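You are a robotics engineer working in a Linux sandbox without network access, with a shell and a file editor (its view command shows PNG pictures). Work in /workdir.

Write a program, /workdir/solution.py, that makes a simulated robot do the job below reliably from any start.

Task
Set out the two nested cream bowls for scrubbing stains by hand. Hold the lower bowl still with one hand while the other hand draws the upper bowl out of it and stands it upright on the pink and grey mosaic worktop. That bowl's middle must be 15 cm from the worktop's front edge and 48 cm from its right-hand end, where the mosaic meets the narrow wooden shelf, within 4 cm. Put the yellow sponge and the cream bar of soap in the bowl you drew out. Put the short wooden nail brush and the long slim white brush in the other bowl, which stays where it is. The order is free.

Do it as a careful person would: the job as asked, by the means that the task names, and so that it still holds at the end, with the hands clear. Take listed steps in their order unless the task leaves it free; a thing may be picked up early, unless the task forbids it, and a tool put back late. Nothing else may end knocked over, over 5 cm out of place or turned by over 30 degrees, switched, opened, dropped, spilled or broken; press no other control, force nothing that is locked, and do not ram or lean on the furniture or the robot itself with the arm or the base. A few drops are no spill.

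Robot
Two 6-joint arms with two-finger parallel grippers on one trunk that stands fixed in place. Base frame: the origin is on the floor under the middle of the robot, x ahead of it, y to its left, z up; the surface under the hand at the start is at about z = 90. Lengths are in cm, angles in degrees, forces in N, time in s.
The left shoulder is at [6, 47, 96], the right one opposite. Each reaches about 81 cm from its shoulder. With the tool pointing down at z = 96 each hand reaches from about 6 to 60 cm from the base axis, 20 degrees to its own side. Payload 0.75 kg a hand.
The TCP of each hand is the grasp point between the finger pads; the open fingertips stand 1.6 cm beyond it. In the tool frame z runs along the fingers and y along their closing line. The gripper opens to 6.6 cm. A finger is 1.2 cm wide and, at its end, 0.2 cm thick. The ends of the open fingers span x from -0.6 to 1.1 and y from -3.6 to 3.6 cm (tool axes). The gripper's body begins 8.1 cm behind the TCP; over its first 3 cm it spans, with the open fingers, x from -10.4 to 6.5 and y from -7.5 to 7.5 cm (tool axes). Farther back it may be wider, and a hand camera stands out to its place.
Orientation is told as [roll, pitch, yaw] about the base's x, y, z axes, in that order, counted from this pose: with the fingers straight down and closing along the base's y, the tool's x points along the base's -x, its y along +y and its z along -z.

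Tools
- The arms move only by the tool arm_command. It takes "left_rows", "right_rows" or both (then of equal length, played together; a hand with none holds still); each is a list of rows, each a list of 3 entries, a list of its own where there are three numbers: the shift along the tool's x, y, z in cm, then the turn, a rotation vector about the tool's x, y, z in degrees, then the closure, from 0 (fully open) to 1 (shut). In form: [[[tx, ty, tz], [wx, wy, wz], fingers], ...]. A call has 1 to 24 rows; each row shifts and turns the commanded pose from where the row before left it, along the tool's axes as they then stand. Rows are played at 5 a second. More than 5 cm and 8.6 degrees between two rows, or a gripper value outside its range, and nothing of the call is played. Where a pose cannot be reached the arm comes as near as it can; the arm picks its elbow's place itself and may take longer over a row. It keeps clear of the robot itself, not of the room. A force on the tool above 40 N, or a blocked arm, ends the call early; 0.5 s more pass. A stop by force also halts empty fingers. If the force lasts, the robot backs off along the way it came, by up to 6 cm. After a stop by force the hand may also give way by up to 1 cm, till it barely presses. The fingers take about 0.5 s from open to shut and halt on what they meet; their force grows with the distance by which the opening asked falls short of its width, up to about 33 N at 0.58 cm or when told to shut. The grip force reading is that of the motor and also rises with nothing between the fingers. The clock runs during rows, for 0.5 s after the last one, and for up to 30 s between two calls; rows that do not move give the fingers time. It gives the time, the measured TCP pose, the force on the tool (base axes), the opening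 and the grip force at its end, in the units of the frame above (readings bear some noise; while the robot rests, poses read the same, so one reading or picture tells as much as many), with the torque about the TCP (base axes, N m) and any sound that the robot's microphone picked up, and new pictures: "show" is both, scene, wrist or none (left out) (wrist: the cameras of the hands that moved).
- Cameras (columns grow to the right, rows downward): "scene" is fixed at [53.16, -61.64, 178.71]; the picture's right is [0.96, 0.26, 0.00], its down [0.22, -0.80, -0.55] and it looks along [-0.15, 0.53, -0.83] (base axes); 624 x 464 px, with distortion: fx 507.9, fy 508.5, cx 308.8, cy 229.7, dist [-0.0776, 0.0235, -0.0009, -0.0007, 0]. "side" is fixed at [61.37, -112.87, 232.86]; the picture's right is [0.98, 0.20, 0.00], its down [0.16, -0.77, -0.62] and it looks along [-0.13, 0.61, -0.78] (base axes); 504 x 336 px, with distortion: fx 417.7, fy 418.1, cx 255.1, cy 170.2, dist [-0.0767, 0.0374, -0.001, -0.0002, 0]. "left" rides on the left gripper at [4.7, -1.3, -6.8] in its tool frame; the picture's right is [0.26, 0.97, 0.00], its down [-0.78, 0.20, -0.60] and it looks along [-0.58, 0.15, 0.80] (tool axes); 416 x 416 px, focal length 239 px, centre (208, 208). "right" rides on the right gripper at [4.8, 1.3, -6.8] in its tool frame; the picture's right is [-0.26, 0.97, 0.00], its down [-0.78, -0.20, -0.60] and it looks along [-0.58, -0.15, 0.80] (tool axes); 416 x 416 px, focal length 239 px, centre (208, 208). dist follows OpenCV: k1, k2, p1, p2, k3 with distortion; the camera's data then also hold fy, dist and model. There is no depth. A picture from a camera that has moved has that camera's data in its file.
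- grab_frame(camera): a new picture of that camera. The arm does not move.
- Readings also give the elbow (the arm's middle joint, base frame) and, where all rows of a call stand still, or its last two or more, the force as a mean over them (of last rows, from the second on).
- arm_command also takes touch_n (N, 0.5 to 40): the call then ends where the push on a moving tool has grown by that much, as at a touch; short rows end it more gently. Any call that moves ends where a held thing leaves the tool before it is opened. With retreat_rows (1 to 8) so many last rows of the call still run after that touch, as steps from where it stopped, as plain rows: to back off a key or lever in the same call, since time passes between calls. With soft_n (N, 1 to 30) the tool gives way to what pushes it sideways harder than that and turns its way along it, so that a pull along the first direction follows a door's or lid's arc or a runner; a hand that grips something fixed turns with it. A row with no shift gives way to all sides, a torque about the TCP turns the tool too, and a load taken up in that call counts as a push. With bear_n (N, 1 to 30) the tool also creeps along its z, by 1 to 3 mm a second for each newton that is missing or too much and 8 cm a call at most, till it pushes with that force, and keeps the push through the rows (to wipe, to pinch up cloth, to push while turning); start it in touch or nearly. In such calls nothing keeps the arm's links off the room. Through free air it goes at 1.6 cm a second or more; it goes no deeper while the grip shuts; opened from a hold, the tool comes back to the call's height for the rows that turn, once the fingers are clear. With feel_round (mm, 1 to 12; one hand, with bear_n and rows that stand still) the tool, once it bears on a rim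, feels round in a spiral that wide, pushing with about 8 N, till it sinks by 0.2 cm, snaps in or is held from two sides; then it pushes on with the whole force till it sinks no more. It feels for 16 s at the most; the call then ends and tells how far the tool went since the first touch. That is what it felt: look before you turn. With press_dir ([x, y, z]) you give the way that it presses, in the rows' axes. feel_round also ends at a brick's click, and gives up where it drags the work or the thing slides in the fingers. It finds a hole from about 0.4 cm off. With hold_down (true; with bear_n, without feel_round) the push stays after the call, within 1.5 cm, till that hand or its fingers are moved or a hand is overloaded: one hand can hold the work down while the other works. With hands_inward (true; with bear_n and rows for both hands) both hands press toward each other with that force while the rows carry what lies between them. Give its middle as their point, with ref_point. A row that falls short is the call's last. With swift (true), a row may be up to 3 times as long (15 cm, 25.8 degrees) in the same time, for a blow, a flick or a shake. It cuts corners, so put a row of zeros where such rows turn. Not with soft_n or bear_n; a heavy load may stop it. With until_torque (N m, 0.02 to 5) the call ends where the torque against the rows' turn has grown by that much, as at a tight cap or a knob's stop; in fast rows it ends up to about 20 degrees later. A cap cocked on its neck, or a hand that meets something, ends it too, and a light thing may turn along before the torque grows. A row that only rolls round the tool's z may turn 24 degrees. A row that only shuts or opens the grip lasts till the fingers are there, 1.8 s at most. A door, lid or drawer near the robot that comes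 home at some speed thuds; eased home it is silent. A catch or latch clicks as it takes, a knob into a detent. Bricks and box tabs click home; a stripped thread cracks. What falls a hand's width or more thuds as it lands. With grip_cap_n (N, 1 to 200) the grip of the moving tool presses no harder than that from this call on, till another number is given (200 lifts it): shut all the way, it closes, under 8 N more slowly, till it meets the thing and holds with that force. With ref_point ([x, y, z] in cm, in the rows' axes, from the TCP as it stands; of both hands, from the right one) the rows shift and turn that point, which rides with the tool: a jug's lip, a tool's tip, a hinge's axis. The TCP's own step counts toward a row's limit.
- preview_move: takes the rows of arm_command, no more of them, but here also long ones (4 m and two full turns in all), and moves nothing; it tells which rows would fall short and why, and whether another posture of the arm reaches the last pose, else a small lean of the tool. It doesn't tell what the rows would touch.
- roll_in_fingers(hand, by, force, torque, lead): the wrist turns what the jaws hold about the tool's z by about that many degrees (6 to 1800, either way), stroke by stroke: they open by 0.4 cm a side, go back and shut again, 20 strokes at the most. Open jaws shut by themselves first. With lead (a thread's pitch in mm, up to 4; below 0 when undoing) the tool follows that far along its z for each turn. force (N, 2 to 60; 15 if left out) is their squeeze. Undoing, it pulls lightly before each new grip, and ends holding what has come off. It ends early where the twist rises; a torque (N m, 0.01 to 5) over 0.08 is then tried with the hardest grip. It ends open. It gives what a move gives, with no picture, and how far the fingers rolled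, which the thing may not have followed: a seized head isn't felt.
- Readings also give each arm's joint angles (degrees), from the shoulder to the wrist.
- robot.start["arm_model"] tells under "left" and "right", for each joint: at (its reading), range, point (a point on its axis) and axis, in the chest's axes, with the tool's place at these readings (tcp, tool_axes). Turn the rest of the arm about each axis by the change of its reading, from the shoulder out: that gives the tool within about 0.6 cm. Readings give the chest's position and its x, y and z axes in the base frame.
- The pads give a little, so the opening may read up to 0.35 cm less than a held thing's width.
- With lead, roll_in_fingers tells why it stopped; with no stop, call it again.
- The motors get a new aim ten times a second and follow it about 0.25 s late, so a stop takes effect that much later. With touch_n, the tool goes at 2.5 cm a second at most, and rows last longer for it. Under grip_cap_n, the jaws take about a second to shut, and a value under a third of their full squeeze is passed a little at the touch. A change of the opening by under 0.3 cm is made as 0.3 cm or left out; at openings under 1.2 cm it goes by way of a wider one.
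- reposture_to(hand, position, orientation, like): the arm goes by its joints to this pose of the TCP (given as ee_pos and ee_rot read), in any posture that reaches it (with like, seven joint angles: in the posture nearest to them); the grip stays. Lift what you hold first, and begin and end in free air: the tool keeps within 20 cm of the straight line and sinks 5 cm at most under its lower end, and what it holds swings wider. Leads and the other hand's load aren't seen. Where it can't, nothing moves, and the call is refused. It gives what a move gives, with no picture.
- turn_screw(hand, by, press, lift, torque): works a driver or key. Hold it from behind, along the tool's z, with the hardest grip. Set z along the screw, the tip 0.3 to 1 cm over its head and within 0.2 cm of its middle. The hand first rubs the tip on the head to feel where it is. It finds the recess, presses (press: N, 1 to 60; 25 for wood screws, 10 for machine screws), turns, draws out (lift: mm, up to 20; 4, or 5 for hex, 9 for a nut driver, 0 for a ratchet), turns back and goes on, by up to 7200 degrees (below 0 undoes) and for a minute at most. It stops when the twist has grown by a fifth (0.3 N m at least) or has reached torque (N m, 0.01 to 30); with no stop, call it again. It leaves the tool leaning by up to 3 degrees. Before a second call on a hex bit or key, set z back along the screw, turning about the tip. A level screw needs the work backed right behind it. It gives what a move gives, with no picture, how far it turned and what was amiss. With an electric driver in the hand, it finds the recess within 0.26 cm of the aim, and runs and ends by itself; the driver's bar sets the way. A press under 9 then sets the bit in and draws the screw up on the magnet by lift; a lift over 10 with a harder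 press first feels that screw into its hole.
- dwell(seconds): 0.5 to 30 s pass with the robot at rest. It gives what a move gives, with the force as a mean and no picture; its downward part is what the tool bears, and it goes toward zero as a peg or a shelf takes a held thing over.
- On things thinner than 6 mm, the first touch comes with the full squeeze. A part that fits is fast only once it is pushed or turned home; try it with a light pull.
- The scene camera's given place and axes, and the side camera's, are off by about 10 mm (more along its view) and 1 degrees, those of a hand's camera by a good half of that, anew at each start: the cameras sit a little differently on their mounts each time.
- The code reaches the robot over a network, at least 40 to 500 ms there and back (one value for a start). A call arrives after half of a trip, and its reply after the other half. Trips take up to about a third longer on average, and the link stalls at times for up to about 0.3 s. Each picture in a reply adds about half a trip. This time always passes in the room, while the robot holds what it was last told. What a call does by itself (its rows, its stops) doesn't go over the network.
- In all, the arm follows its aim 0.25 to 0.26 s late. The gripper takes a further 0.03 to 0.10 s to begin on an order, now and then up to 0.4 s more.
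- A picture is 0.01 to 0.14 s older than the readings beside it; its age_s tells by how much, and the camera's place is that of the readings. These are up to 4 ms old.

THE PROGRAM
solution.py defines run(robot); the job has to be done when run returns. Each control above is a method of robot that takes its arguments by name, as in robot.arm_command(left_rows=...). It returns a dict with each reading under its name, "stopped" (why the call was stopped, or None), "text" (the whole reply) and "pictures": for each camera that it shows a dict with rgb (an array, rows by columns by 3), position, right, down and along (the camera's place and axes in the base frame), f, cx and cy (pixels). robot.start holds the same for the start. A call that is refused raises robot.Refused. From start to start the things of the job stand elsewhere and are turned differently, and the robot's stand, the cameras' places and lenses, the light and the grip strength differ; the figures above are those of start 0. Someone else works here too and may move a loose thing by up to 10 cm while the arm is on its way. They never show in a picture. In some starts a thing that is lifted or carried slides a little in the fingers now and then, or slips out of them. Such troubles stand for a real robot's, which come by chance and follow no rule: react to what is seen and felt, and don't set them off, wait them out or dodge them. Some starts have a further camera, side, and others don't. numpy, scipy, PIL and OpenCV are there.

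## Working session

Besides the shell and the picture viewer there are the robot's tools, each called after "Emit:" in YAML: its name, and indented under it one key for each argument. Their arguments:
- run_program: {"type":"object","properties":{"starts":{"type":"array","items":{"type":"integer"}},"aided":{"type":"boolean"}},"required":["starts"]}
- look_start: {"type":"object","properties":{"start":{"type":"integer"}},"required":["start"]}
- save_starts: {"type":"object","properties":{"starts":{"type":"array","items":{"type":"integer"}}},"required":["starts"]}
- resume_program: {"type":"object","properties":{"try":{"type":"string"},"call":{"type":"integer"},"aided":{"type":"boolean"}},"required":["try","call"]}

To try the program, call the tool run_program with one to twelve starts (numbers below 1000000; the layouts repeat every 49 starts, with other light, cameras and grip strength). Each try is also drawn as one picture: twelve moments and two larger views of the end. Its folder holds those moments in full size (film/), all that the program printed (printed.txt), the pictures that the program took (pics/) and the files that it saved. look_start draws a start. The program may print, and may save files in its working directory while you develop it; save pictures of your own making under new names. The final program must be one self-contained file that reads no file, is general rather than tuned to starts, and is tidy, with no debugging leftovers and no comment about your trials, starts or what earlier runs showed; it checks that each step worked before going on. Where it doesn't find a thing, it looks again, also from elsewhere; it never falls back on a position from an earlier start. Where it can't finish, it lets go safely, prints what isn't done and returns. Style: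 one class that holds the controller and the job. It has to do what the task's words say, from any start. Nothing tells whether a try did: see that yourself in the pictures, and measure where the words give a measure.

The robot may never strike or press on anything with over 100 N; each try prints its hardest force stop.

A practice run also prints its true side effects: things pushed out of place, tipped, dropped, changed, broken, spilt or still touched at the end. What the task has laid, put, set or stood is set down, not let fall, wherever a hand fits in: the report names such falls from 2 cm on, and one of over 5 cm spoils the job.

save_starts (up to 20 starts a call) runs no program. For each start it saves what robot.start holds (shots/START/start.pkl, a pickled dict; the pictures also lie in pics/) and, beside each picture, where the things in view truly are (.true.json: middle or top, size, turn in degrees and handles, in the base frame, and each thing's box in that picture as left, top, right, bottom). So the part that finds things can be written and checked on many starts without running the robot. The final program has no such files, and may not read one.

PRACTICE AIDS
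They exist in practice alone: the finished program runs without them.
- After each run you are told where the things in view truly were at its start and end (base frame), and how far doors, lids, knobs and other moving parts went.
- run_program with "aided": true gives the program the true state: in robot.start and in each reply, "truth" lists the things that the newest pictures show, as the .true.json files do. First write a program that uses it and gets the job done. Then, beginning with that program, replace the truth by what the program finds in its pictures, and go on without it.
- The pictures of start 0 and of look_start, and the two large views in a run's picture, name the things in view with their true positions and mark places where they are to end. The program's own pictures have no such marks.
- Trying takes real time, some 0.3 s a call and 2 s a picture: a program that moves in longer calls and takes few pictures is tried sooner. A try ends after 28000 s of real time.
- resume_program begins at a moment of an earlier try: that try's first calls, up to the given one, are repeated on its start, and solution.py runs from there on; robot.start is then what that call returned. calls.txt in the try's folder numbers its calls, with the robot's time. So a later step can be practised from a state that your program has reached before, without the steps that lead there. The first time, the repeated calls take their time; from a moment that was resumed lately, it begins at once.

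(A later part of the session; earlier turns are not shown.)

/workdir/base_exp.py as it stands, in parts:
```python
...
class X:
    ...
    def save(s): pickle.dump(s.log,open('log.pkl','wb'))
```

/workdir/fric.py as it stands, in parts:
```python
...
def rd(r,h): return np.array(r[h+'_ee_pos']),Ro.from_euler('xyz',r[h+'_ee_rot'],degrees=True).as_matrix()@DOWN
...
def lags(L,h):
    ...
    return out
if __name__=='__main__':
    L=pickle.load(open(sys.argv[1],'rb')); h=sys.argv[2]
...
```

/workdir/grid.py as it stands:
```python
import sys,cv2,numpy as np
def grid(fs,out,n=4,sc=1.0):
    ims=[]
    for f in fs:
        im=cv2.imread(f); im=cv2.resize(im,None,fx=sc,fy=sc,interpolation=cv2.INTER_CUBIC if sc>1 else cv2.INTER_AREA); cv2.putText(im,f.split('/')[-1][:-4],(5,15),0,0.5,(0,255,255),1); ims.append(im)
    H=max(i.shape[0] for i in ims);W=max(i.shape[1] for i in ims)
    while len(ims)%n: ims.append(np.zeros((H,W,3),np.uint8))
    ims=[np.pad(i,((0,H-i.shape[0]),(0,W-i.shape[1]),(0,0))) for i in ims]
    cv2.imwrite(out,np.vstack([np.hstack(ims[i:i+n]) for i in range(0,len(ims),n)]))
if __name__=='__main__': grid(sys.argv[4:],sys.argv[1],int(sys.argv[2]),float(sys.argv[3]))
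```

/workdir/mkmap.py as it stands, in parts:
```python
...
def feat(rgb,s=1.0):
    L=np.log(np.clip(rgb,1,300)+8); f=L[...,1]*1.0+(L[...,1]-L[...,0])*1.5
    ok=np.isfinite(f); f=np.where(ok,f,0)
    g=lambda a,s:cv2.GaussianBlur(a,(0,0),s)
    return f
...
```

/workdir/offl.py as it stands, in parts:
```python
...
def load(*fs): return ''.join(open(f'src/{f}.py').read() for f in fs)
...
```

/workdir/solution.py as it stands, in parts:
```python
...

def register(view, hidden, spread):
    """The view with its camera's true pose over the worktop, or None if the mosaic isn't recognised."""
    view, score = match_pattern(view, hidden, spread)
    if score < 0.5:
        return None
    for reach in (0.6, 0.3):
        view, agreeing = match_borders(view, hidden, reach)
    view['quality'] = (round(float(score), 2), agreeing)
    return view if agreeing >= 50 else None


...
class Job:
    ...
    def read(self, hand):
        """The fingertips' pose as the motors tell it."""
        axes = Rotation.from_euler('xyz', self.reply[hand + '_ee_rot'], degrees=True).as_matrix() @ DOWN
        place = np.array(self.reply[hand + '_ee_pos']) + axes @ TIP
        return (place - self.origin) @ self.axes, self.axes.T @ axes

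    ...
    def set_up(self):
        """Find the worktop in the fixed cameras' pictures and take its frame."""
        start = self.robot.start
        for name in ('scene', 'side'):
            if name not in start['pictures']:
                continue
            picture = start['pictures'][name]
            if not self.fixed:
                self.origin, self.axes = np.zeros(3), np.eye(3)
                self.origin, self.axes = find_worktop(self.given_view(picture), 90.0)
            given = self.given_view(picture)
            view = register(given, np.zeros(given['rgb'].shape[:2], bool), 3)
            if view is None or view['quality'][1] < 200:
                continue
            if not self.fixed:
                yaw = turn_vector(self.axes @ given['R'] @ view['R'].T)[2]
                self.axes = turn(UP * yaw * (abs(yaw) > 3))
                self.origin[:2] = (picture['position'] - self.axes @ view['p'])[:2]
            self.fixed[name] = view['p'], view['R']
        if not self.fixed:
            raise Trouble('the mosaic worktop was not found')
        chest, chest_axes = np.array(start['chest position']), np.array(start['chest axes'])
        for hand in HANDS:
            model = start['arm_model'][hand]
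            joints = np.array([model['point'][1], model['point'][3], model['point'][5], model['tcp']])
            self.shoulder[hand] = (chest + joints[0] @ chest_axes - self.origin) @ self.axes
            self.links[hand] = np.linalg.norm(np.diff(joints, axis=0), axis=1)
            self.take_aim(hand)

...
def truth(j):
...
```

```bash
cd /workdir && cut -c1-200 runs/012_start0/printed.txt | grep -v '^---'; cut -c1-200 runs/012_start4/printed.txt | grep -v '^---' | head -50
```

```text
10 12s lower true [14.7 29.   3.4] t0 err [-0.3   0.16 -0.  ] lean [0. 0.]
10 12s upper true [14.7 29.   5.9] t0 err [-0.    0.15 -0.  ] lean [0. 0.]
10 12s sponge true [28.  46.5  1.4] t0 err [-0.37  0.1  -0.  ] -3
10 12s soap true [11.7 65.9  1. ] t0 err [ 0.11 -0.01 -0.  ] 2
10 12s nail brush true [15.6  4.9  1.7] t0 err [-0.12 -0.02 -0.  ] 0
10 12s white brush true [24.8 10.4  1.3] t0 err [ 0.04 -0.04  0.  ] -0
10 12s out [ 0.5  -0.87  0.  ] grip [-3.55  5.99  4.95] [  0. -14. -76.]
12 18s left above r z [ 8.65 18.61] lag [ 0.06 -0.11 -0.28] w 6.60 | l tip [10.37 36.01 13.62] lag [-0.13  0.1  -0.82] w 2.60 0N 
       lower true [14.7 29.   3.4] t0 err [-0.06  0.   -0.  ] lean [0. 0.] upper true [14.7 29.   5.9] t0 err [-0.01  0.01 -0.  ] lean [0. 0.]
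20 26s right near r z [8.38 8.5 ] lag [-0.14  0.03 -0.53] w 1.68 | l tip [10.49 35.78 13.65] lag [-0.02 -0.13 -0.78] w 2.60 0N 
       lower true [14.7 29.   3.4] t0 err [-0.08 -0.14 -0.  ] lean [0. 0.] upper true [14.7 29.   5.9] t0 err [ 0.01  0.09 -0.  ] lean [0. 0.]
32 38s slid r z [7.4  7.43] lag [ 0.05  0.07 -0.44] w 1.68 | l tip [10.52 35.68 13.6 ] lag [ 0.01 -0.23 -0.83] w 2.60 0N 
       lower true [14.7 29.   3.4] t0 err [-0.02 -0.02 -0.  ] lean [0. 0.] upper true [14.5 29.3  5.9] t0 err [ 0.06  0.11 -0.  ] lean [0. 0.]
41 49s press True r z [7.32 6.78] lag [-0.16  0.   -0.16] w 1.68 | l tip [10.5  35.62 13.57] lag [-0.   -0.3  -0.86] w 2.60 0N 
       lower true [14.7 29.   3.4] t0 err [-0.02 -0.02 -0.  ] lean [0. 0.] upper true [14.5 29.3  5.9] t0 err [ 0.06  0.11 -0.  ] lean [0. 0.]
46 52s left near r z [7.38 6.75] lag [-0.15 -0.02 -0.2 ] w 1.70 | l tip [10.66 36.08 10.54] lag [ 0.07  0.03 -1.35] w 2.60 0N 
       lower true [14.7 29.   3.4] t0 err [-0.01  0.04 -0.  ] lean [0. 0.] upper true [14.5 29.3  5.9] t0 err [ 0.06  0.04 -0.  ] lean [0. 0.]
50 59s left down r z [7.4  6.75] lag [-0.15 -0.04 -0.2 ] w 1.72 | l tip [10.92 35.25  6.81] lag [ 0.17  0.16 -1.47] w 2.60 0N 
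       lower true [14.7 29.   3.4] t0 err [-0.01  0.04 -0.  ] lean [0. 0.] upper true [14.5 29.3  5.9] t0 err [ 0.06  0.04 -0.  ] lean [0. 0.]
52 61s closed 0.47 r z [7.45 6.67] lag [-0.15 -0.02 -0.25] w 1.68 | l tip [10.9  35.24  6.85] lag [ 0.15  0.14 -1.43] w 0.97 33N 
       lower true [14.6 29.1  3.4] t0 err [-0.05 -0.08 -0.  ] lean [0. 0.] upper true [14.4 29.4  5.9] t0 err [ 0.08 -0.05 -0.36] lean [-1.6 -3.1]
54 63s ease 0.47 flange 7.14 4.99 r z [7.46 6.65] lag [-0.14 -0.03 -0.27] w 1.70 | l tip [10.91 35.26  6.84] lag [ 0.2   0.09 -1.65] w 0.97 34N 
       lower true [14.6 29.1  3.4] t0 err [-0.05 -0.08 -0.  ] lean [0. 0.] upper true [14.4 29.4  5.9] t0 err [ 0.17  0.16 -1.1 ] lean [-4.6 -8.7]
56 64s ease 0.43 flange 7.27 5.41 r z [7.73 6.63] lag [-0.14 -0.04 -0.29] w 1.68 | l tip [10.77 35.42  6.7 ] lag [ 0.11  0.19 -1.99] w 0.97 33N 
       lower true [14.6 29.2  3.5] t1 err [-0.17  0.06 -0.1 ] lean [0. 0.] upper true [14.2 29.5  6. ] t2 err [ 0.23  0.12 -1.09] lean [-5.8 -6.7]
58 66s ease 0.33 flange 7.32 6.13 r z [7.83 6.59] lag [-0.15 -0.07 -0.36] w 1.68 | l tip [10.66 35.47  6.68] lag [ 0.03  0.16 -2.21] w 0.97 33N 
       lower true [14.5 29.3  3.5] t2 err [-0.12  0.03 -0.1 ] lean [0. 0.] upper true [14.1 29.5  6.3] t4 err [ 0.2   0.04 -1.06] lean [-7.3 -4.1]
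60 68s ease 0.19 flange 7.09 8.85 r z [7.86 6.56] lag [-0.16 -0.09 -0.38] w 1.68 | l tip [10.62 35.59  6.87] lag [ 0.03  0.23 -2.21] w 0.97 33N 
       lower true [14.4 29.4  3.4] t0 err [-0.03 -0.07 -0.  ] lean [0. 0.] upper true [14.  29.7  6.8] t7 err [ 0.22 -0.26 -0.2 ] lean [-5.1  9. ]
61 70s up r z [7.9  6.57] lag [-0.18 -0.15 -0.93] w 1.68 | l tip [10.61 35.62  6.88] lag [ 0.02  0.26 -2.19] w 0.97 33N 
       lower true [14.4 29.4  3.4] t0 err [-0.03 -0.07 -0.  ] lean [0. 0.] upper true [14.  29.7  6.8] t7 err [ 0.22 -0.26 -0.2 ] lean [-5.1  9. ]
66 75s dive r z [6.37 6.55] lag [-0.22  0.08 -0.75] w 1.68 | l tip [10.59 35.68  6.93] lag [-0.    0.32 -2.14] w 0.97 33N 
       lower true [14.4 29.5  3.4] t0 err [-0.03 -0.17 -0.  ] lean [0. 0.] upper true [14.  29.7  6.9] t7 err [ 0.22 -0.26 -0.3 ] lean [-5.1  9. ]
68 78s pinch r z [6.64 6.37] lag [-0.34  0.18 -0.56] w 0.59 | l tip [10.61 35.67  6.99] lag [ 0.02  0.3  -2.08] w 0.97 33N 
       lower true [14.4 29.5  3.4] t0 err [-0.06 -0.15 -0.  ] lean [0. 0.] upper true [14.  29.8  7. ] t7 err [ 0.24 -0.14 -1.11] lean [-8.8 -1.9]
70 80s draw 0.14 r z [6.64 6.39] lag [-0.28  0.11 -0.57] w 0.59 | l tip [10.43 35.74  8.28] lag [-0.06  0.2  -2.5 ] w 0.97 33N 
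       lower true [14.5 29.4  3.4] t0 err [-0.08 -0.12 -0.  ] lean [0. 0.] upper true [13.8 29.8  8.2] t7 err [ 0.18 -0.24 -0.19] lean [-4.9  9.1]
72 82s draw 0.18 r z [6.64 6.4 ] lag [-0.29  0.09 -0.56] w 0.59 | l tip [10.32 35.88  9.86] lag [-0.07  0.17 -2.61] w 0.97 33N 
       lower true [14.5 29.4  3.4] t0 err [-0.09 -0.12 -0.  ] lean [0. 0.] upper true [13.7 29.9  9.8] t7 err [ 0.16 -0.21 -0.21] lean [-4.8  9.2]
74 84s draw 0.13 r z [6.68 6.42] lag [-0.29  0.07 -0.55] w 0.59 | l tip [10.28 35.98 11.56] lag [-0.01  0.1  -2.61] w 0.97 33N 
       lower true [14.5 29.4  3.4] t0 err [-0.11 -0.15 -0.  ] lean [0. 0.] upper true [13.6 30.  11.5] t7 err [ 0.21 -0.21 -0.21] lean [-4.8  9.2]
77 84s all views 0.70 r z [6.66 6.42] lag [-0.29  0.07 -0.55] w 0.59 | l tip [10.23 35.99 11.72] lag [-0.01  0.1  -2.61] w 0.97 33N 
       lower true [14.5 29.3  3.4] t0 err [-0.01 -0.01 -0.  ] lean [0. 0.] upper true [13.7 30.  11.6] t7 err [-0.09  0.2   0.07] lean [-4.3 10.1]
10 11s lower true [14.4 29.   3.4] t0 err [ 0.04  0.74 -0.  ] lean [0. 0.]
10 11s upper true [14.4 29.   5.9] t0 err [-0.04  0.16 -0.  ] lean [0. 0.]
10 11s sponge true [28.  46.5  1.4] t0 err [-0.46  0.08 -0.  ] -1
10 11s soap true [19.1 64.2  1. ] t0 err [ 0.1   0.21 -0.  ] -2
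10 11s nail brush true [30.6 22.5  1.7] t0 err [ 0.23  0.01 -0.  ] -0
10 11s white brush true [21.3  5.   1.3] t0 err [0.21 0.06 0.  ] -1
10 11s out [ 0. -1.  0.] grip [-0.06  6.96  5.14] [ 22.76  18.   -60.32]
13 21s left above r z [17.35 18.41] lag [ 0.25  0.04 -0.16] w 6.60 | l tip [12.4  37.18 13.16] lag [ 0.16  0.02 -1.09] w 2.60 0N 
       lower true [14.4 29.   3.4] t0 err [-0.34 -0.46 -0.  ] lean [0. 0.] upper true [14.4 29.   5.9] t0 err [ 0.   -0.03 -0.  ] lean [0. 0.]
25 37s right near r z [17.82 20.47] lag [ 0.09  0.09 -0.19] w 6.60 | l tip [ 8.11 58.06 19.96] lag [ 0.03 -0.26 -0.8 ] w 6.60 0N 
       lower true [14.4 29.   3.4] t0 err [-0.31  0.2  -0.  ] lean [0. 0.] upper true [14.4 29.   5.9] t0 err [-0.05  0.16 -0.  ] lean [0. 0.]
38 52s slid r z [7.51 7.83] lag [ 0.03  0.09 -0.38] w 6.60 | l tip [ 8.   58.2  20.14] lag [-0.08 -0.12 -0.62] w 6.60 0N 
       lower true [14.4 29.   3.4] t0 err [-0.05 -0.09 -0.  ] lean [0. 0.] upper true [14.4 29.4  5.9] t0 err [-0.04  0.11 -0.  ] lean [0. 0.]
47 63s press True r z [7.31 6.79] lag [ 0.02 -0.11  0.06] w 6.60 | l tip [ 7.97 58.26 20.23] lag [-0.11 -0.06 -0.53] w 6.60 0N 
       lower true [14.4 29.   3.4] t0 err [-0.05 -0.09 -0.  ] lean [0. 0.] upper true [14.4 29.4  5.9] t0 err [-0.04  0.11 -0.  ] lean [0. 0.]
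51 71s left near r z [7.09 6.78] lag [ 0.03 -0.03  0.04] w 6.60 | l tip [12.7  36.72  9.9 ] lag [-0.21 -0.02 -1.72] w 6.60 0N 
       lower true [14.4 29.   3.4] t0 err [-0.11 -0.24 -0.  ] lean [0. 0.] upper true [14.4 29.4  5.9] t0 err [-0.07  0.07 -0.  ] lean [0. 0.]
58 79s left down r z [7.05 6.77] lag [0.03 0.01 0.03] w 6.60 | l tip [14.2  36.41  7.65] lag [-0.03 -0.   -1.1 ] w 6.60 0N 
       lower true [14.4 29.1  3.4] t0 err [-0.11 -0.34 -0.  ] lean [0. 0.] upper true [14.4 29.4  5.9] t0 err [-0.07  0.07 -0.  ] lean [0. 0.]
60 82s closed 0.31 r z [7.27 6.79] lag [-0.02  0.12  0.04] w 6.60 | l tip [14.09 36.26  7.55] lag [-0.15 -0.15 -1.2 ] w 0.42 21N 
       lower true [14.4 29.2  3.4] t0 err [-0.15 -0.14 -0.  ] lean [0. 0.] upper true [14.1 29.5  5.9] t0 err [ 0.01 -0.21 -0.08] lean [0.1 0.1]
62 83s ease 0.33 flange 7.32 7.49 r z [7.28 6.79] lag [-0.04  0.17  0.05] w 6.60 | l tip [14.07 36.32  7.6 ] lag [-0.16 -0.21 -1.36] w 0.43 21N 
       lower true [14.3 29.2  3.4] t0 err [-0.08 -0.1  -0.  ] lean [0. 0.] upper true [14.1 29.5  6. ] t1 err [-0.   -0.22  0.21] lean [-0.1  2.9]
64 85s ease 0.39 flange 7.22 8.21 r z [7.25 6.79] lag [-0.05  0.19  0.05] w 6.60 | l tip [14.09 36.4   7.65] lag [-0.15 -0.25 -1.52] w 0.44 21N 
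       lower true [14.3 29.2  3.4] t0 err [-0.15 -0.11 -0.  ] lean [0. 0.] upper true [14.  29.5  6.2] t3 err [ 0.12 -0.2   0.38] lean [0.1 5.5]
66 87s ease 0.33 flange 7.18 9.02 r z [7.32 6.79] lag [-0.09  0.22  0.05] w 6.60 | l tip [14.02 36.53  7.71] lag [-0.21 -0.24 -1.65] w 0.44 21N 
       lower true [14.3 29.3  3.4] t0 err [-0.17 -0.06 -0.  ] lean [0. 0.] upper true [13.9 29.6  6.6] t6 err [ 0.14 -0.21  0.41] lean [0.3 8.5]
67 88s up r z [7.34 6.95] lag [-0.05  0.18 -0.32] w 6.60 | l tip [14.08 36.66  7.62] lag [-0.16 -0.12 -1.74] w 0.45 21N 
       lower true [14.2 29.4  3.5] t1 err [-0.07 -0.16 -0.1 ] lean [0. 0.] upper true [13.8 29.7  6.4] t5 err [ 0.24 -0.31  0.61] lean [0.3 8.5]
74 95s dive r z [6.45 6.78] lag [ 1.16 -0.88  0.71] w 6.60 | l tip [14.38 37.14  7.67] lag [ 0.14  0.37 -1.68] w 0.48 21N 
       lower true [14.2 30.   3.4] t0 err [-0.07 -0.76 -0.  ] lean [0. 0.] upper true [14.  30.3  6. ] t1 err [ 0.04 -0.91  1.01] lean [0.3 8.5]
76 103s pinch r z [7.04 6.69] lag [1.05 0.37 1.79] w 2.92 | l tip [14.31 37.03  7.92] lag [ 0.08  0.26 -1.44] w 0.48 21N 
       lower true [14.1 29.9  3.5] t1 err [-0.26 -0.17 -0.1 ] lean [0. 0.] upper true [13.9 30.2  6.3] t1 err [ 0.47 -0.31  0.91] lean [0.1 8.3]
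78 105s draw 0.24 r z [7.16 6.3 ] lag [0.91 0.29 1.77] w 1.87 | l tip [13.92 36.56  9.28] lag [-0.32 -0.42 -1.78] w 0.47 21N 
       lower true [13.9 29.7  3.8] t7 err [-0.16 -0.31 -0.4 ] lean [0. 0.] upper true [13.5 29.7  7.7] t2 err [ 0.4  -0.29  0.9 ] lean [0.5 8.6]
80 107s draw 0.69 r z [8.34 5.96] lag [0.66 0.56 1.76] w 0.90 | l tip [13.63 36.64 10.59] lag [-0.6  -0.53 -2.17] w 0.45 21N 
       lower true [13.9 29.7  3.8] t7 err [ 0.2   0.78 -0.4 ] lean [0. 0.] upper true [13.3 29.8  9.2] t2 err [ 0.29 -0.3   0.67] lean [0.8 8.3]
82 108s draw 0.89 r z [8.05 5.54] lag [0.66 0.36 1.57] w 0.36 | l tip [13.9  36.96 12.32] lag [-0.33 -0.41 -2.14] w 0.45 21N 
       lower true [13.9 29.7  3.8] t7 err [ 0.03  0.08 -0.4 ] lean [0. 0.] upper true [13.7 30.2 10.9] t3 err [ 0.18 -0.38  0.7 ] lean [0.7 8.3]
Traceback (most recent call last):
  File "solution.py", line 1305, in run
    try: go(j)
         ~~^^^
  File "solution.py", line 1335, in go
    sh=j.measure_held_bowl(g.grip,[v,j.look('left')]+j.fixed_views()); tell('all views %.2f'%sh)
  File "solution.py", line 1264, in measure_held_bowl
```

```bash
cd /workdir && ls runs/012_start0/pics/*.png | tr '\n' ' '; python grid.py v/a.png 4 0.8 runs/012_start0/pics/{012_left,020_right,032_right,041_right,046_left,052_right,060_right,068_right,074_right}.png runs/012_start4/pics/0{13_left,1[4-9]_right,2[0-1]_right}.png 2>&1 | tail -1; ls runs/012_start4/pics/*.png | head -24 | tr '\n' ' '
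```

```text
runs/012_start0/pics/000_left.png runs/012_start0/pics/000_right.png runs/012_start0/pics/000_scene.png runs/012_start0/pics/000_side.png runs/012_start0/pics/002_left.png runs/012_start0/pics/005_left.png runs/012_start0/pics/007_right.png runs/012_start0/pics/010_right.png runs/012_start0/pics/011_scene.png runs/012_start0/pics/012_side.png runs/012_start0/pics/014_left.png runs/012_start0/pics/022_right.png runs/012_start0/pics/023_scene.png runs/012_start0/pics/024_side.png runs/012_start0/pics/036_right.png runs/012_start0/pics/037_scene.png runs/012_start0/pics/038_side.png runs/012_start0/pics/048_right.png runs/012_start0/pics/052_left.png runs/012_start0/pics/053_scene.png runs/012_start0/pics/054_side.png runs/012_start0/pics/061_right.png runs/012_start0/pics/063_right.png runs/012_start0/pics/066_right.png runs/012_start0/pics/068_right.png runs/012_start0/pics/070_right.png runs/012_start0/pics/078_right.png runs/012_start0/pics/080_right.png runs/012_start0/pics/083_right.png runs/012_start0/pics/085_right.png runs/012_start0/pics/087_right.png runs/012_start0/pics/088_left.png runs/012_start0/pics/089_scene.png runs/012_start0/pics/090_side.png 
runs/012_start4/pics/000_left.png runs/012_start4/pics/000_right.png runs/012_start4/pics/000_scene.png runs/012_start4/pics/000_side.png runs/012_start4/pics/002_left.png runs/012_start4/pics/005_left.png runs/012_start4/pics/007_right.png runs/012_start4/pics/010_right.png runs/012_start4/pics/011_scene.png runs/012_start4/pics/012_side.png runs/012_start4/pics/016_left.png runs/012_start4/pics/021_right.png runs/012_start4/pics/022_scene.png runs/012_start4/pics/023_side.png runs/012_start4/pics/026_left.png runs/012_start4/pics/028_right.png runs/012_start4/pics/029_scene.png runs/012_start4/pics/030_side.png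 runs/012_start4/pics/043_right.png runs/012_start4/pics/044_scene.png runs/012_start4/pics/045_side.png runs/012_start4/pics/055_right.png runs/012_start4/pics/060_left.png runs/012_start4/pics/071_right.png 
```

```bash
cd /workdir && python grid.py v/a.png 4 0.8 runs/012_start0/pics/{010_right,014_left,022_right,048_right,052_left,061_right,070_right,080_right,087_right,088_left}.png runs/012_start4/pics/{016_left,021_right}.png
```

```text
(no output)
```

View /workdir/v/a.png

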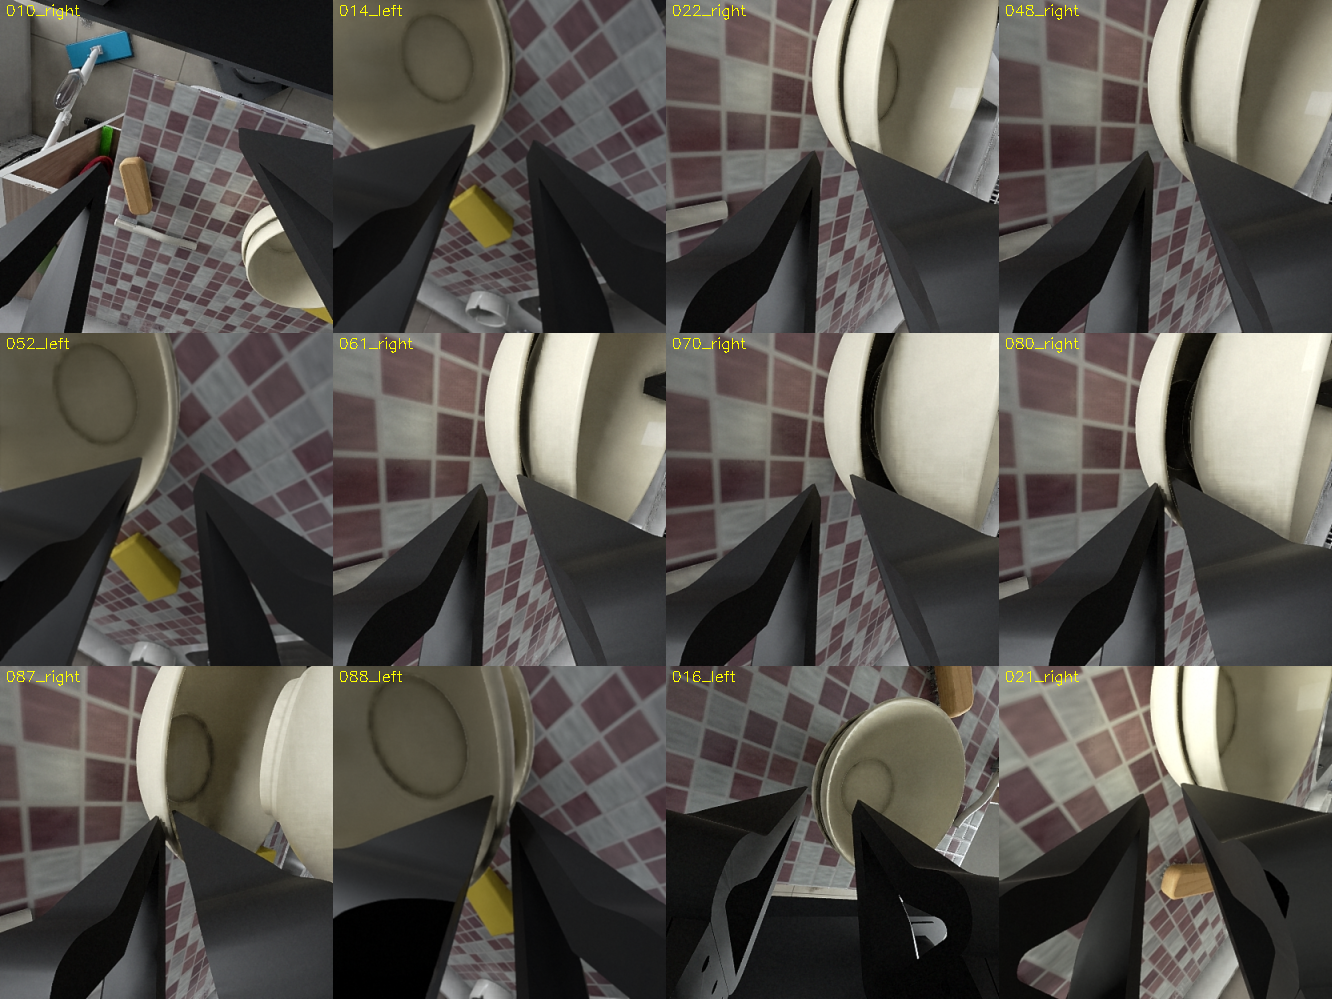

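```bash
cd /workdir && cat > fric2.py <<'EOF'
from fric import *
import glob,cv2
rows=[]
runs=sys.argv[1:]
for i,run in enumerate(runs):
    L=pickle.load(open(f'runs/{run}/log.pkl','rb'))
    for h in('left','right'):
        m=L[0][2]['arm_model'][h]
        for n,q,dq,d,k,_ in lags(L,h):
            r=L[n][2]; sh=np.array(r['chest position'])+m['point'][1]; el=np.array(r[h+'_elbow']); p,R=rd(r,h); wr=p-R[:,2]*20
            u=(wr-sh)*[1,1,0]; u/=np.linalg.norm(u)
            rows.append([i,h=='left',n,(el-sh)@u,(wr-el)@u,(p-wr)@u,*dq,*d,r[h+'_grasp_force']])
A=np.array(rows,float); np.save('v/fric.npy',A)
im=np.full((900,1500,3),255,np.uint8); C=[(0,0,255),(0,160,0),(255,0,0),(0,150,200),(200,0,200),(0,0,0),(120,120,0),(120,120,120)]
for a in A:
    if a[-1]>3: continue
    for j,(x0,y0,x) in {0:(0,0,a[3]+a[4]),1:(500,0,a[3]+a[4]*.8+a[5]*.3),2:(1000,0,a[4]+a[5]*.4),3:(0,450,a[5]+20),4:(500,450,a[5]+20),5:(1000,450,a[5]+20)}.items():
        dq=a[6+j]; 
        if abs(dq)<.25: continue
        c=(int(x0+x*8),int(y0+225-a[12+j]*55)); cv2.drawMarker(im,c,C[int(a[0])],cv2.MARKER_TRIANGLE_UP if dq>0 else cv2.MARKER_CROSS,8 if a[1] else 4)
for x0 in(0,500,1000):
    for y0 in(0,450):
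        for k in range(-3,4): cv2.line(im,(x0,y0+225-55*k),(x0+490,y0+225-55*k),(200,200,200) if k else (0,0,0),1)
cv2.imwrite('v/a.png',im)
EOF
python fric2.py 012_start0 012_start4 010_start0 008_start0; python fric.py runs/012_start0/log.pkl left 0 30 | tail -n +2 | cut -c1-190
```

```text
1 [ 44.3  -0.6  79.1  -0.4 102.7   0.2] dq [44.2 17.4 -6.7 -0.4 -9.9  0.1] lag [-0.06  0.57 -0.97  0.4  -0.3  -0.33] 9
3 [ 42.    6.8  75.2  -0.1 114.9  31.7] dq [-2.3  7.4 -3.9  0.3 12.2 31.5] lag [-0.55  0.11 -0.24  0.38  0.37  0.1 ] 7
11 [58.  28.4 51.4  1.  89.3 91.7] dq [ 16.   21.6 -23.8   1.1 -25.6  60. ] lag [-0.24 -0.34  0.27  0.42 -1.27  0.14] 9
42 [57.6 26.1 62.7  1.  79.4 91.6] dq [-0.4 -2.3 11.3  0.  -9.9 -0.1] lag [-0.31 -2.42  0.48  0.87 -0.58 -0.35] 4
43 [57.5 26.  61.7  1.6 79.4 91. ] dq [-0.1 -0.1 -1.   0.6  0.  -0.6] lag [-0.2  -1.51 -0.24  0.7  -0.33 -0.08] 2
47 [57.5 26.1 61.7  1.5 79.  91.5] dq [ 0.   0.1  0.  -0.1 -0.4  0.5] lag [ 0.02 -0.08  0.36  0.57 -0.4  -0.08] 2
48 [57.6 26.4 62.   1.5 78.8 91.4] dq [ 0.1  0.3  0.3  0.  -0.2 -0.1] lag [ 0.11  0.22 -0.08  0.41 -0.14  0.01] 2
49 [57.7 28.6 63.3  1.1 75.7 91.4] dq [ 0.1  2.2  1.3 -0.4 -3.1  0. ] lag [ 0.11 -0.32  0.79  0.67 -0.77 -0.03] 3
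50 [57.9 28.6 64.4  1.3 74.7 91.5] dq [ 0.2  0.   1.1  0.2 -1.   0.1] lag [-0.05 -2.34  0.33  0.76 -0.17 -0.22] 2
51 [57.9 28.5 64.5  1.4 74.6 91.6] dq [ 0.  -0.1  0.1  0.1 -0.1  0.1] lag [-0.04 -2.33  0.38  0.66 -0.23 -0.2 ] 5
53 [57.8 26.6 68.2  1.5 70.6 91.4] dq [-0.1 -1.9  3.7  0.1 -4.  -0.2] lag [-0.06 -3.09  1.33  0.79 -1.11 -0.38] 3
55 [57.8 24.1 72.9  1.7 65.6 91.1] dq [ 0.  -2.5  4.7  0.2 -5.  -0.3] lag [-0.08 -3.01  0.58  0.78 -0.64 -0.34] 3
57 [57.7 22.1 76.8  2.1 61.1 90.6] dq [-0.1 -2.   3.9  0.4 -4.5 -0.5] lag [-0.09 -3.3   0.73  0.63 -0.88 -0.18] 3
59 [57.7 19.8 80.8  2.3 56.3 90.6] dq [ 0.  -2.3  4.   0.2 -4.8  0. ] lag [-0.11 -3.15  0.5   0.8  -0.81 -0.42] 3
69 [57.7 19.  79.3  2.6 58.8 90.1] dq [ 0.  -0.8 -1.5  0.3  2.5 -0.5] lag [-0.1  -3.15 -0.7   0.49 -0.21  0.13] 3
71 [57.6 18.2 77.4  2.6 61.4 90.1] dq [-0.1 -0.8 -1.9  0.   2.6  0. ] lag [-0.08 -3.07 -1.06  0.32  0.06  0.32] 3
73 [57.6 17.7 74.9  2.5 64.4 90.2] dq [ 0.  -0.5 -2.5 -0.1  3.   0.1] lag [-0.05 -3.09 -1.04  0.26  0.05  0.48] 3
```

View /workdir/v/a.png

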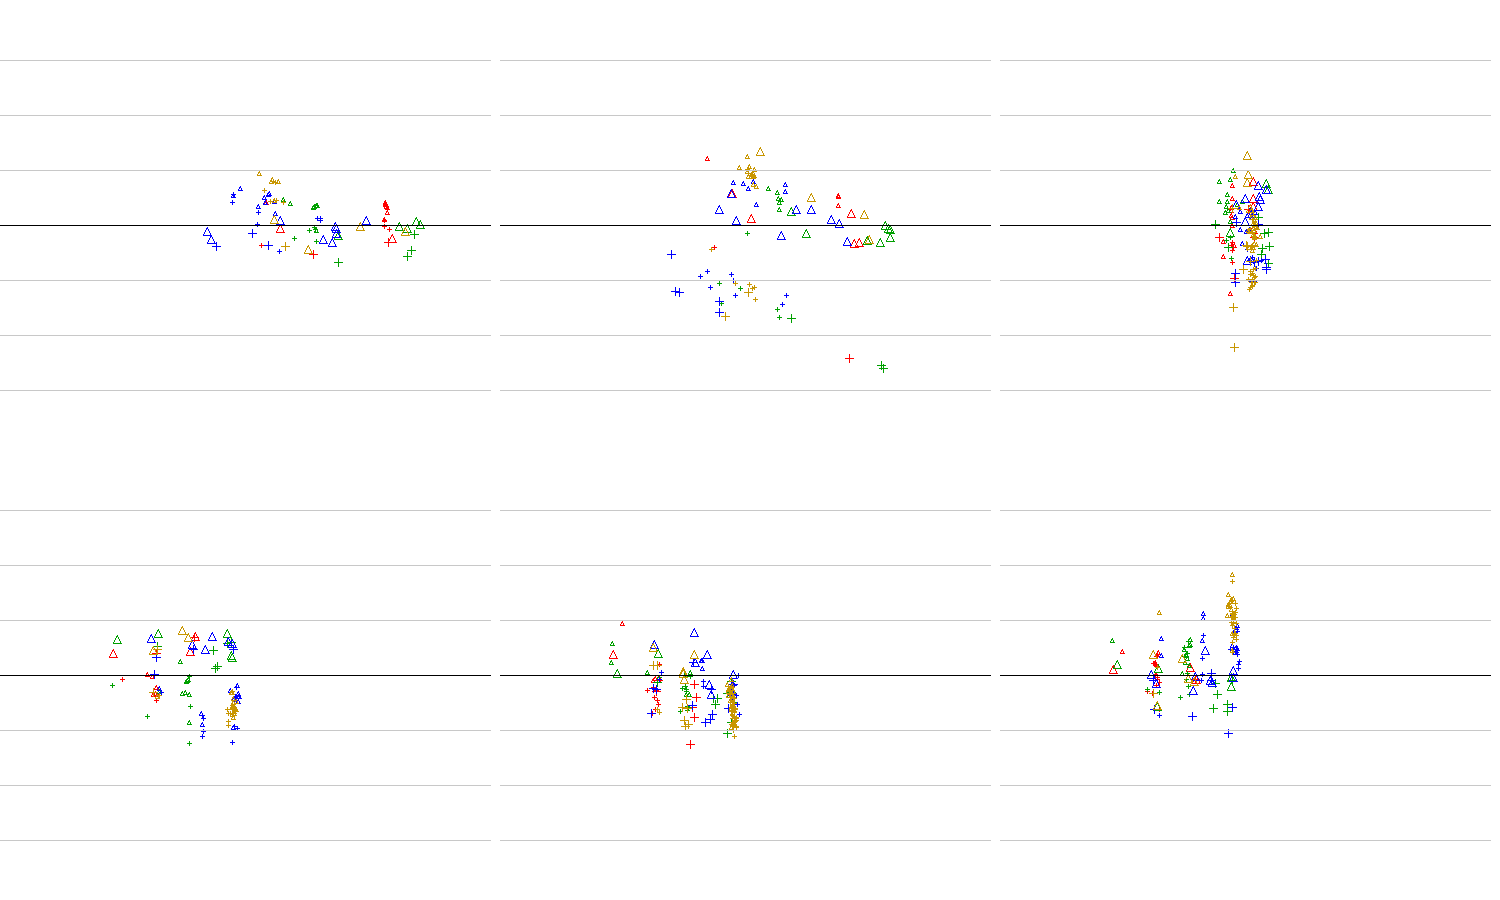

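```bash
cd /workdir && cat > fric3.py <<'EOF'
import numpy as np
np.set_printoptions(precision=3,suppress=True,linewidth=200)
from scipy.optimize import least_squares
A=np.load('v/fric.npy'); A=A[A[:,-1]<3]
for name,j,feat in(('yaw',0,lambda a:np.c_[0*a[:,3]+1]),('shoulder',1,lambda a:np.c_[0*a[:,3]+1,a[:,3],a[:,4],a[:,5]]),('elbow',2,lambda a:np.c_[0*a[:,3]+1,a[:,4],a[:,5]]),('roll',3,lambda a:np.c_[0*a[:,3]+1]),('pitch',4,lambda a:np.c_[0*a[:,3]+1,a[:,5]])):
  for sel,tag in((A[:,1]==1,'left'),(A[:,1]==0,'right')):
    a=A[sel&(abs(A[:,6+j])>.25)]; s=np.sign(a[:,6+j]); F=feat(a); X=np.c_[F,s,s*(a[:,3]+a[:,4]-40)]
    f=least_squares(lambda c:X@c-a[:,12+j],np.zeros(X.shape[1]),loss='soft_l1',f_scale=.15)
    print(name,tag,len(a),f.x,'mad %.2f'%np.median(abs(f.fun)),'p90 %.2f'%np.percentile(abs(f.fun),90),[round(float(np.median(f.fun[a[:,0]==i]*s[a[:,0]==i])),2) for i in np.unique(a[:,0])])
EOF
python fric3.py
```

```text
yaw left 30 [-0.254  0.153  0.004] mad 0.10 p90 0.23 [0.03, -0.04, -0.01, -0.0]
yaw right 52 [ 0.246  0.166 -0.004] mad 0.13 p90 0.48 [0.0, 0.0, 0.01, 0.18]
shoulder left 37 [-2.604 -0.051  0.078 -0.001  1.065  0.013] mad 0.16 p90 0.42 [0.07, -0.02, -0.0, -0.25]
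shoulder right 53 [-2.335 -0.051  0.088  0.001  1.055  0.003] mad 0.10 p90 0.37 [-0.07, 0.05, -0.02, -0.04]
elbow left 51 [-10.704   0.361  -0.007   0.533  -0.006] mad 0.26 p90 0.80 [0.19, 0.14, -0.07, -0.26]
elbow right 99 [ 1.318 -0.048 -0.05   0.389 -0.002] mad 0.15 p90 0.35 [0.09, -0.08, 0.1, -0.04]
roll left 31 [ 0.5    0.096 -0.002] mad 0.12 p90 0.28 [0.15, 0.02, 0.01, -0.12]
roll right 73 [-0.53   0.147  0.016] mad 0.17 p90 0.46 [0.1, -0.11, -0.06, 0.08]
pitch left 51 [-0.053 -0.031  0.311 -0.006] mad 0.21 p90 0.50 [0.06, 0.09, 0.01, -0.19]
pitch right 109 [-0.128 -0.044  0.203  0.002] mad 0.16 p90 0.38 [0.07, 0.1, 0.23, -0.06]
```

```bash
cd /workdir && cat > replay.py <<'EOF'
import pickle,sys,io,contextlib,os,numpy as np
class Fake:
    class Refused(Exception): pass
    def __init__(s,L): s.L=L; s.i=0; s.start=L[0][2]
    def __getattr__(s,n):
        def f(**k):
            s.i+=1; assert s.L[s.i][0]==n,(s.i,n,s.L[s.i][0]); return s.L[s.i][2]
        return f
def views(run):
    """Every registration of a run: the guess, the result and the truth."""
    L=pickle.load(open(f'runs/{run}/log.pkl','rb')); G={}; exec(open(f'runs/{run}/solution.py').read(),G)
    F=Fake(L); out=[]; old=G['register']
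    w=[t for t in L[0][2]['truth'] if t['name']=='mosaic worktop'][0]['top']; o=np.array([w[0]-26,w[1]-34,90])
    slim=lambda v:None if v is None else {k:(v[k].astype(np.uint8) if k=='rgb' else v[k]) for k in v if k!='log'}
    def register(view,hidden,spread):
        v=old(view,hidden,spread)
        out.append(dict(guess=slim({**view,'hidden':hidden}),view=slim(v),spread=spread,truth=L[F.i][2].get('truth',[]),o=o,n=F.i,hand=L[F.i][1].get('camera','fixed'),run=run))
        return v
    G['register']=register; d=os.getcwd(); os.chdir('/tmp')
    try:
        with contextlib.redirect_stdout(io.StringIO()): G['run'](F)
    except Exception as e: print(run,repr(e))
    os.chdir(d); return out
if __name__=='__main__':
    for r in sys.argv[1:]:
        V=views(r); print(r,[(v['n'],v['hand'][0],v['view'] and v['view']['quality']) for v in V]); pickle.dump(V,open(f'data/{r}.pkl','wb'))
EOF
time python replay.py 012_start0 012_start4
```

```text
012_start0 [(0, 'f', (0.86, 1620)), (0, 'f', (0.8, 1053)), (2, 'l', (0.83, 1079)), (4, 'l', (0.89, 758)), (6, 'r', (0.92, 1111)), (8, 'r', (0.91, 784)), (12, 'l', (0.72, 369)), (18, 'r', (0.81, 300)), (30, 'r', (0.83, 266)), (41, 'r', (0.82, 253)), (44, 'l', (0.72, 318)), (52, 'r', (0.81, 246)), (54, 'r', (0.81, 248)), (56, 'r', (0.78, 250)), (58, 'r', (0.75, 250)), (60, 'r', (0.75, 243)), (66, 'r', (0.72, 239)), (68, 'r', (0.71, 102)), (70, 'r', (0.72, 113)), (72, 'r', (0.72, 116)), (74, 'r', (0.76, 118)), (75, 'l', (0.73, 183))]
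012_start4 TypeError("'NoneType' object is not subscriptable")
012_start4 [(0, 'f', (0.9, 1727)), (0, 'f', (0.87, 737)), (2, 'l', (0.89, 1159)), (4, 'l', (0.89, 780)), (6, 'r', (0.91, 1042)), (8, 'r', (0.92, 724)), (13, 'l', (0.64, 146)), (17, 'r', (0.87, 305)), (21, 'l', (0.87, 1150)), (23, 'r', (0.92, 1135)), (36, 'r', (0.87, 498)), (47, 'r', (0.87, 448)), (51, 'l', (0.53, 78)), (60, 'r', (0.86, 431)), (62, 'r', (0.85, 440)), (64, 'r', (0.86, 439)), (66, 'r', (0.86, 444)), (74, 'r', (0.81, 439)), (76, 'r', (0.79, 263)), (78, 'r', (0.79, 202)), (80, 'r', (0.81, 133)), (82, 'r', (0.84, 94)), (83, 'l', None)]
real	0m17.871s
user	0m23.824s
sys	0m0.664s
```

```bash
cd /workdir && grep -o '"name": "goal[^}]*}' -r start0/pics/*.json runs/010_start0/pics/*.json | sort | uniq | head -5; python - <<'EOF'
import pickle
L=pickle.load(open('/workdir/runs/012_start0/log.pkl','rb'))
print([t['name'] for t in L[0][2]['truth']]); print(L[60][2]['text'][:1500] if 'text' in L[60][2] else L[60][2].keys()); print(L[61][2]['text'])
EOF
cat start0/pics/000_scene.json | head -c 1500
```

```text
['cereal bowl', 'cereal bowl', 'mosaic worktop', 'nail brush', 'stain brush', 'sponge', 'soap bar', 'tap spout']
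taken
clock: 70.0
left_ee_pos: [33.81, 1.82, 98.34]
left_ee_rot: [-23.1, 2.4, 33.3]
left_wrist_force: [14.2, -20.9, -0.7]
left_torque: [0.58, 0.43, -0.01]
left_gripper_width: 0.97
left_grasp_force: 33.3
left_joint angles: [57.7, 19.7, 0.0, 80.9, 2.2, 56.3, 90.6]
left_elbow: [14.41, 33.71, 122.18]
right_ee_pos: [42.52, -13.6, 97.0]
right_ee_rot: [41.0, -0.9, 30.1]
right_wrist_force: [3.2, 0.9, -7.5]
right_torque: [0.15, -0.07, -0.09]
right_gripper_width: 1.68
right_grasp_force: 0.1
right_joint angles: [27.1, 27.7, 0.0, 77.3, 41.8, 80.1, -12.8]
right_elbow: [23.1, -38.3, 119.79]
right joints allow a turn about the tool's z of: [180.0, -160.0]
chest position: [0.02, 0.02, 96.01]
chest axes: [[1.0, 0.0, -0.0001], [0.0, 1.0, 0.0], [0.0001, 0.0, 1.0]]
{"position": [53.16, -61.64, 178.71], "right": [0.9645, 0.2639, 0.0], "down": [0.22, -0.8039, -0.5525], "along": [-0.1458, 0.5329, -0.8335], "f": 507.9, "cx": 308.8, "cy": 229.7, "fy": 508.5, "dist": [-0.0776, 0.0235, -0.0009, -0.0007, 0], "model": "radial", "age_s": 0.039}
```

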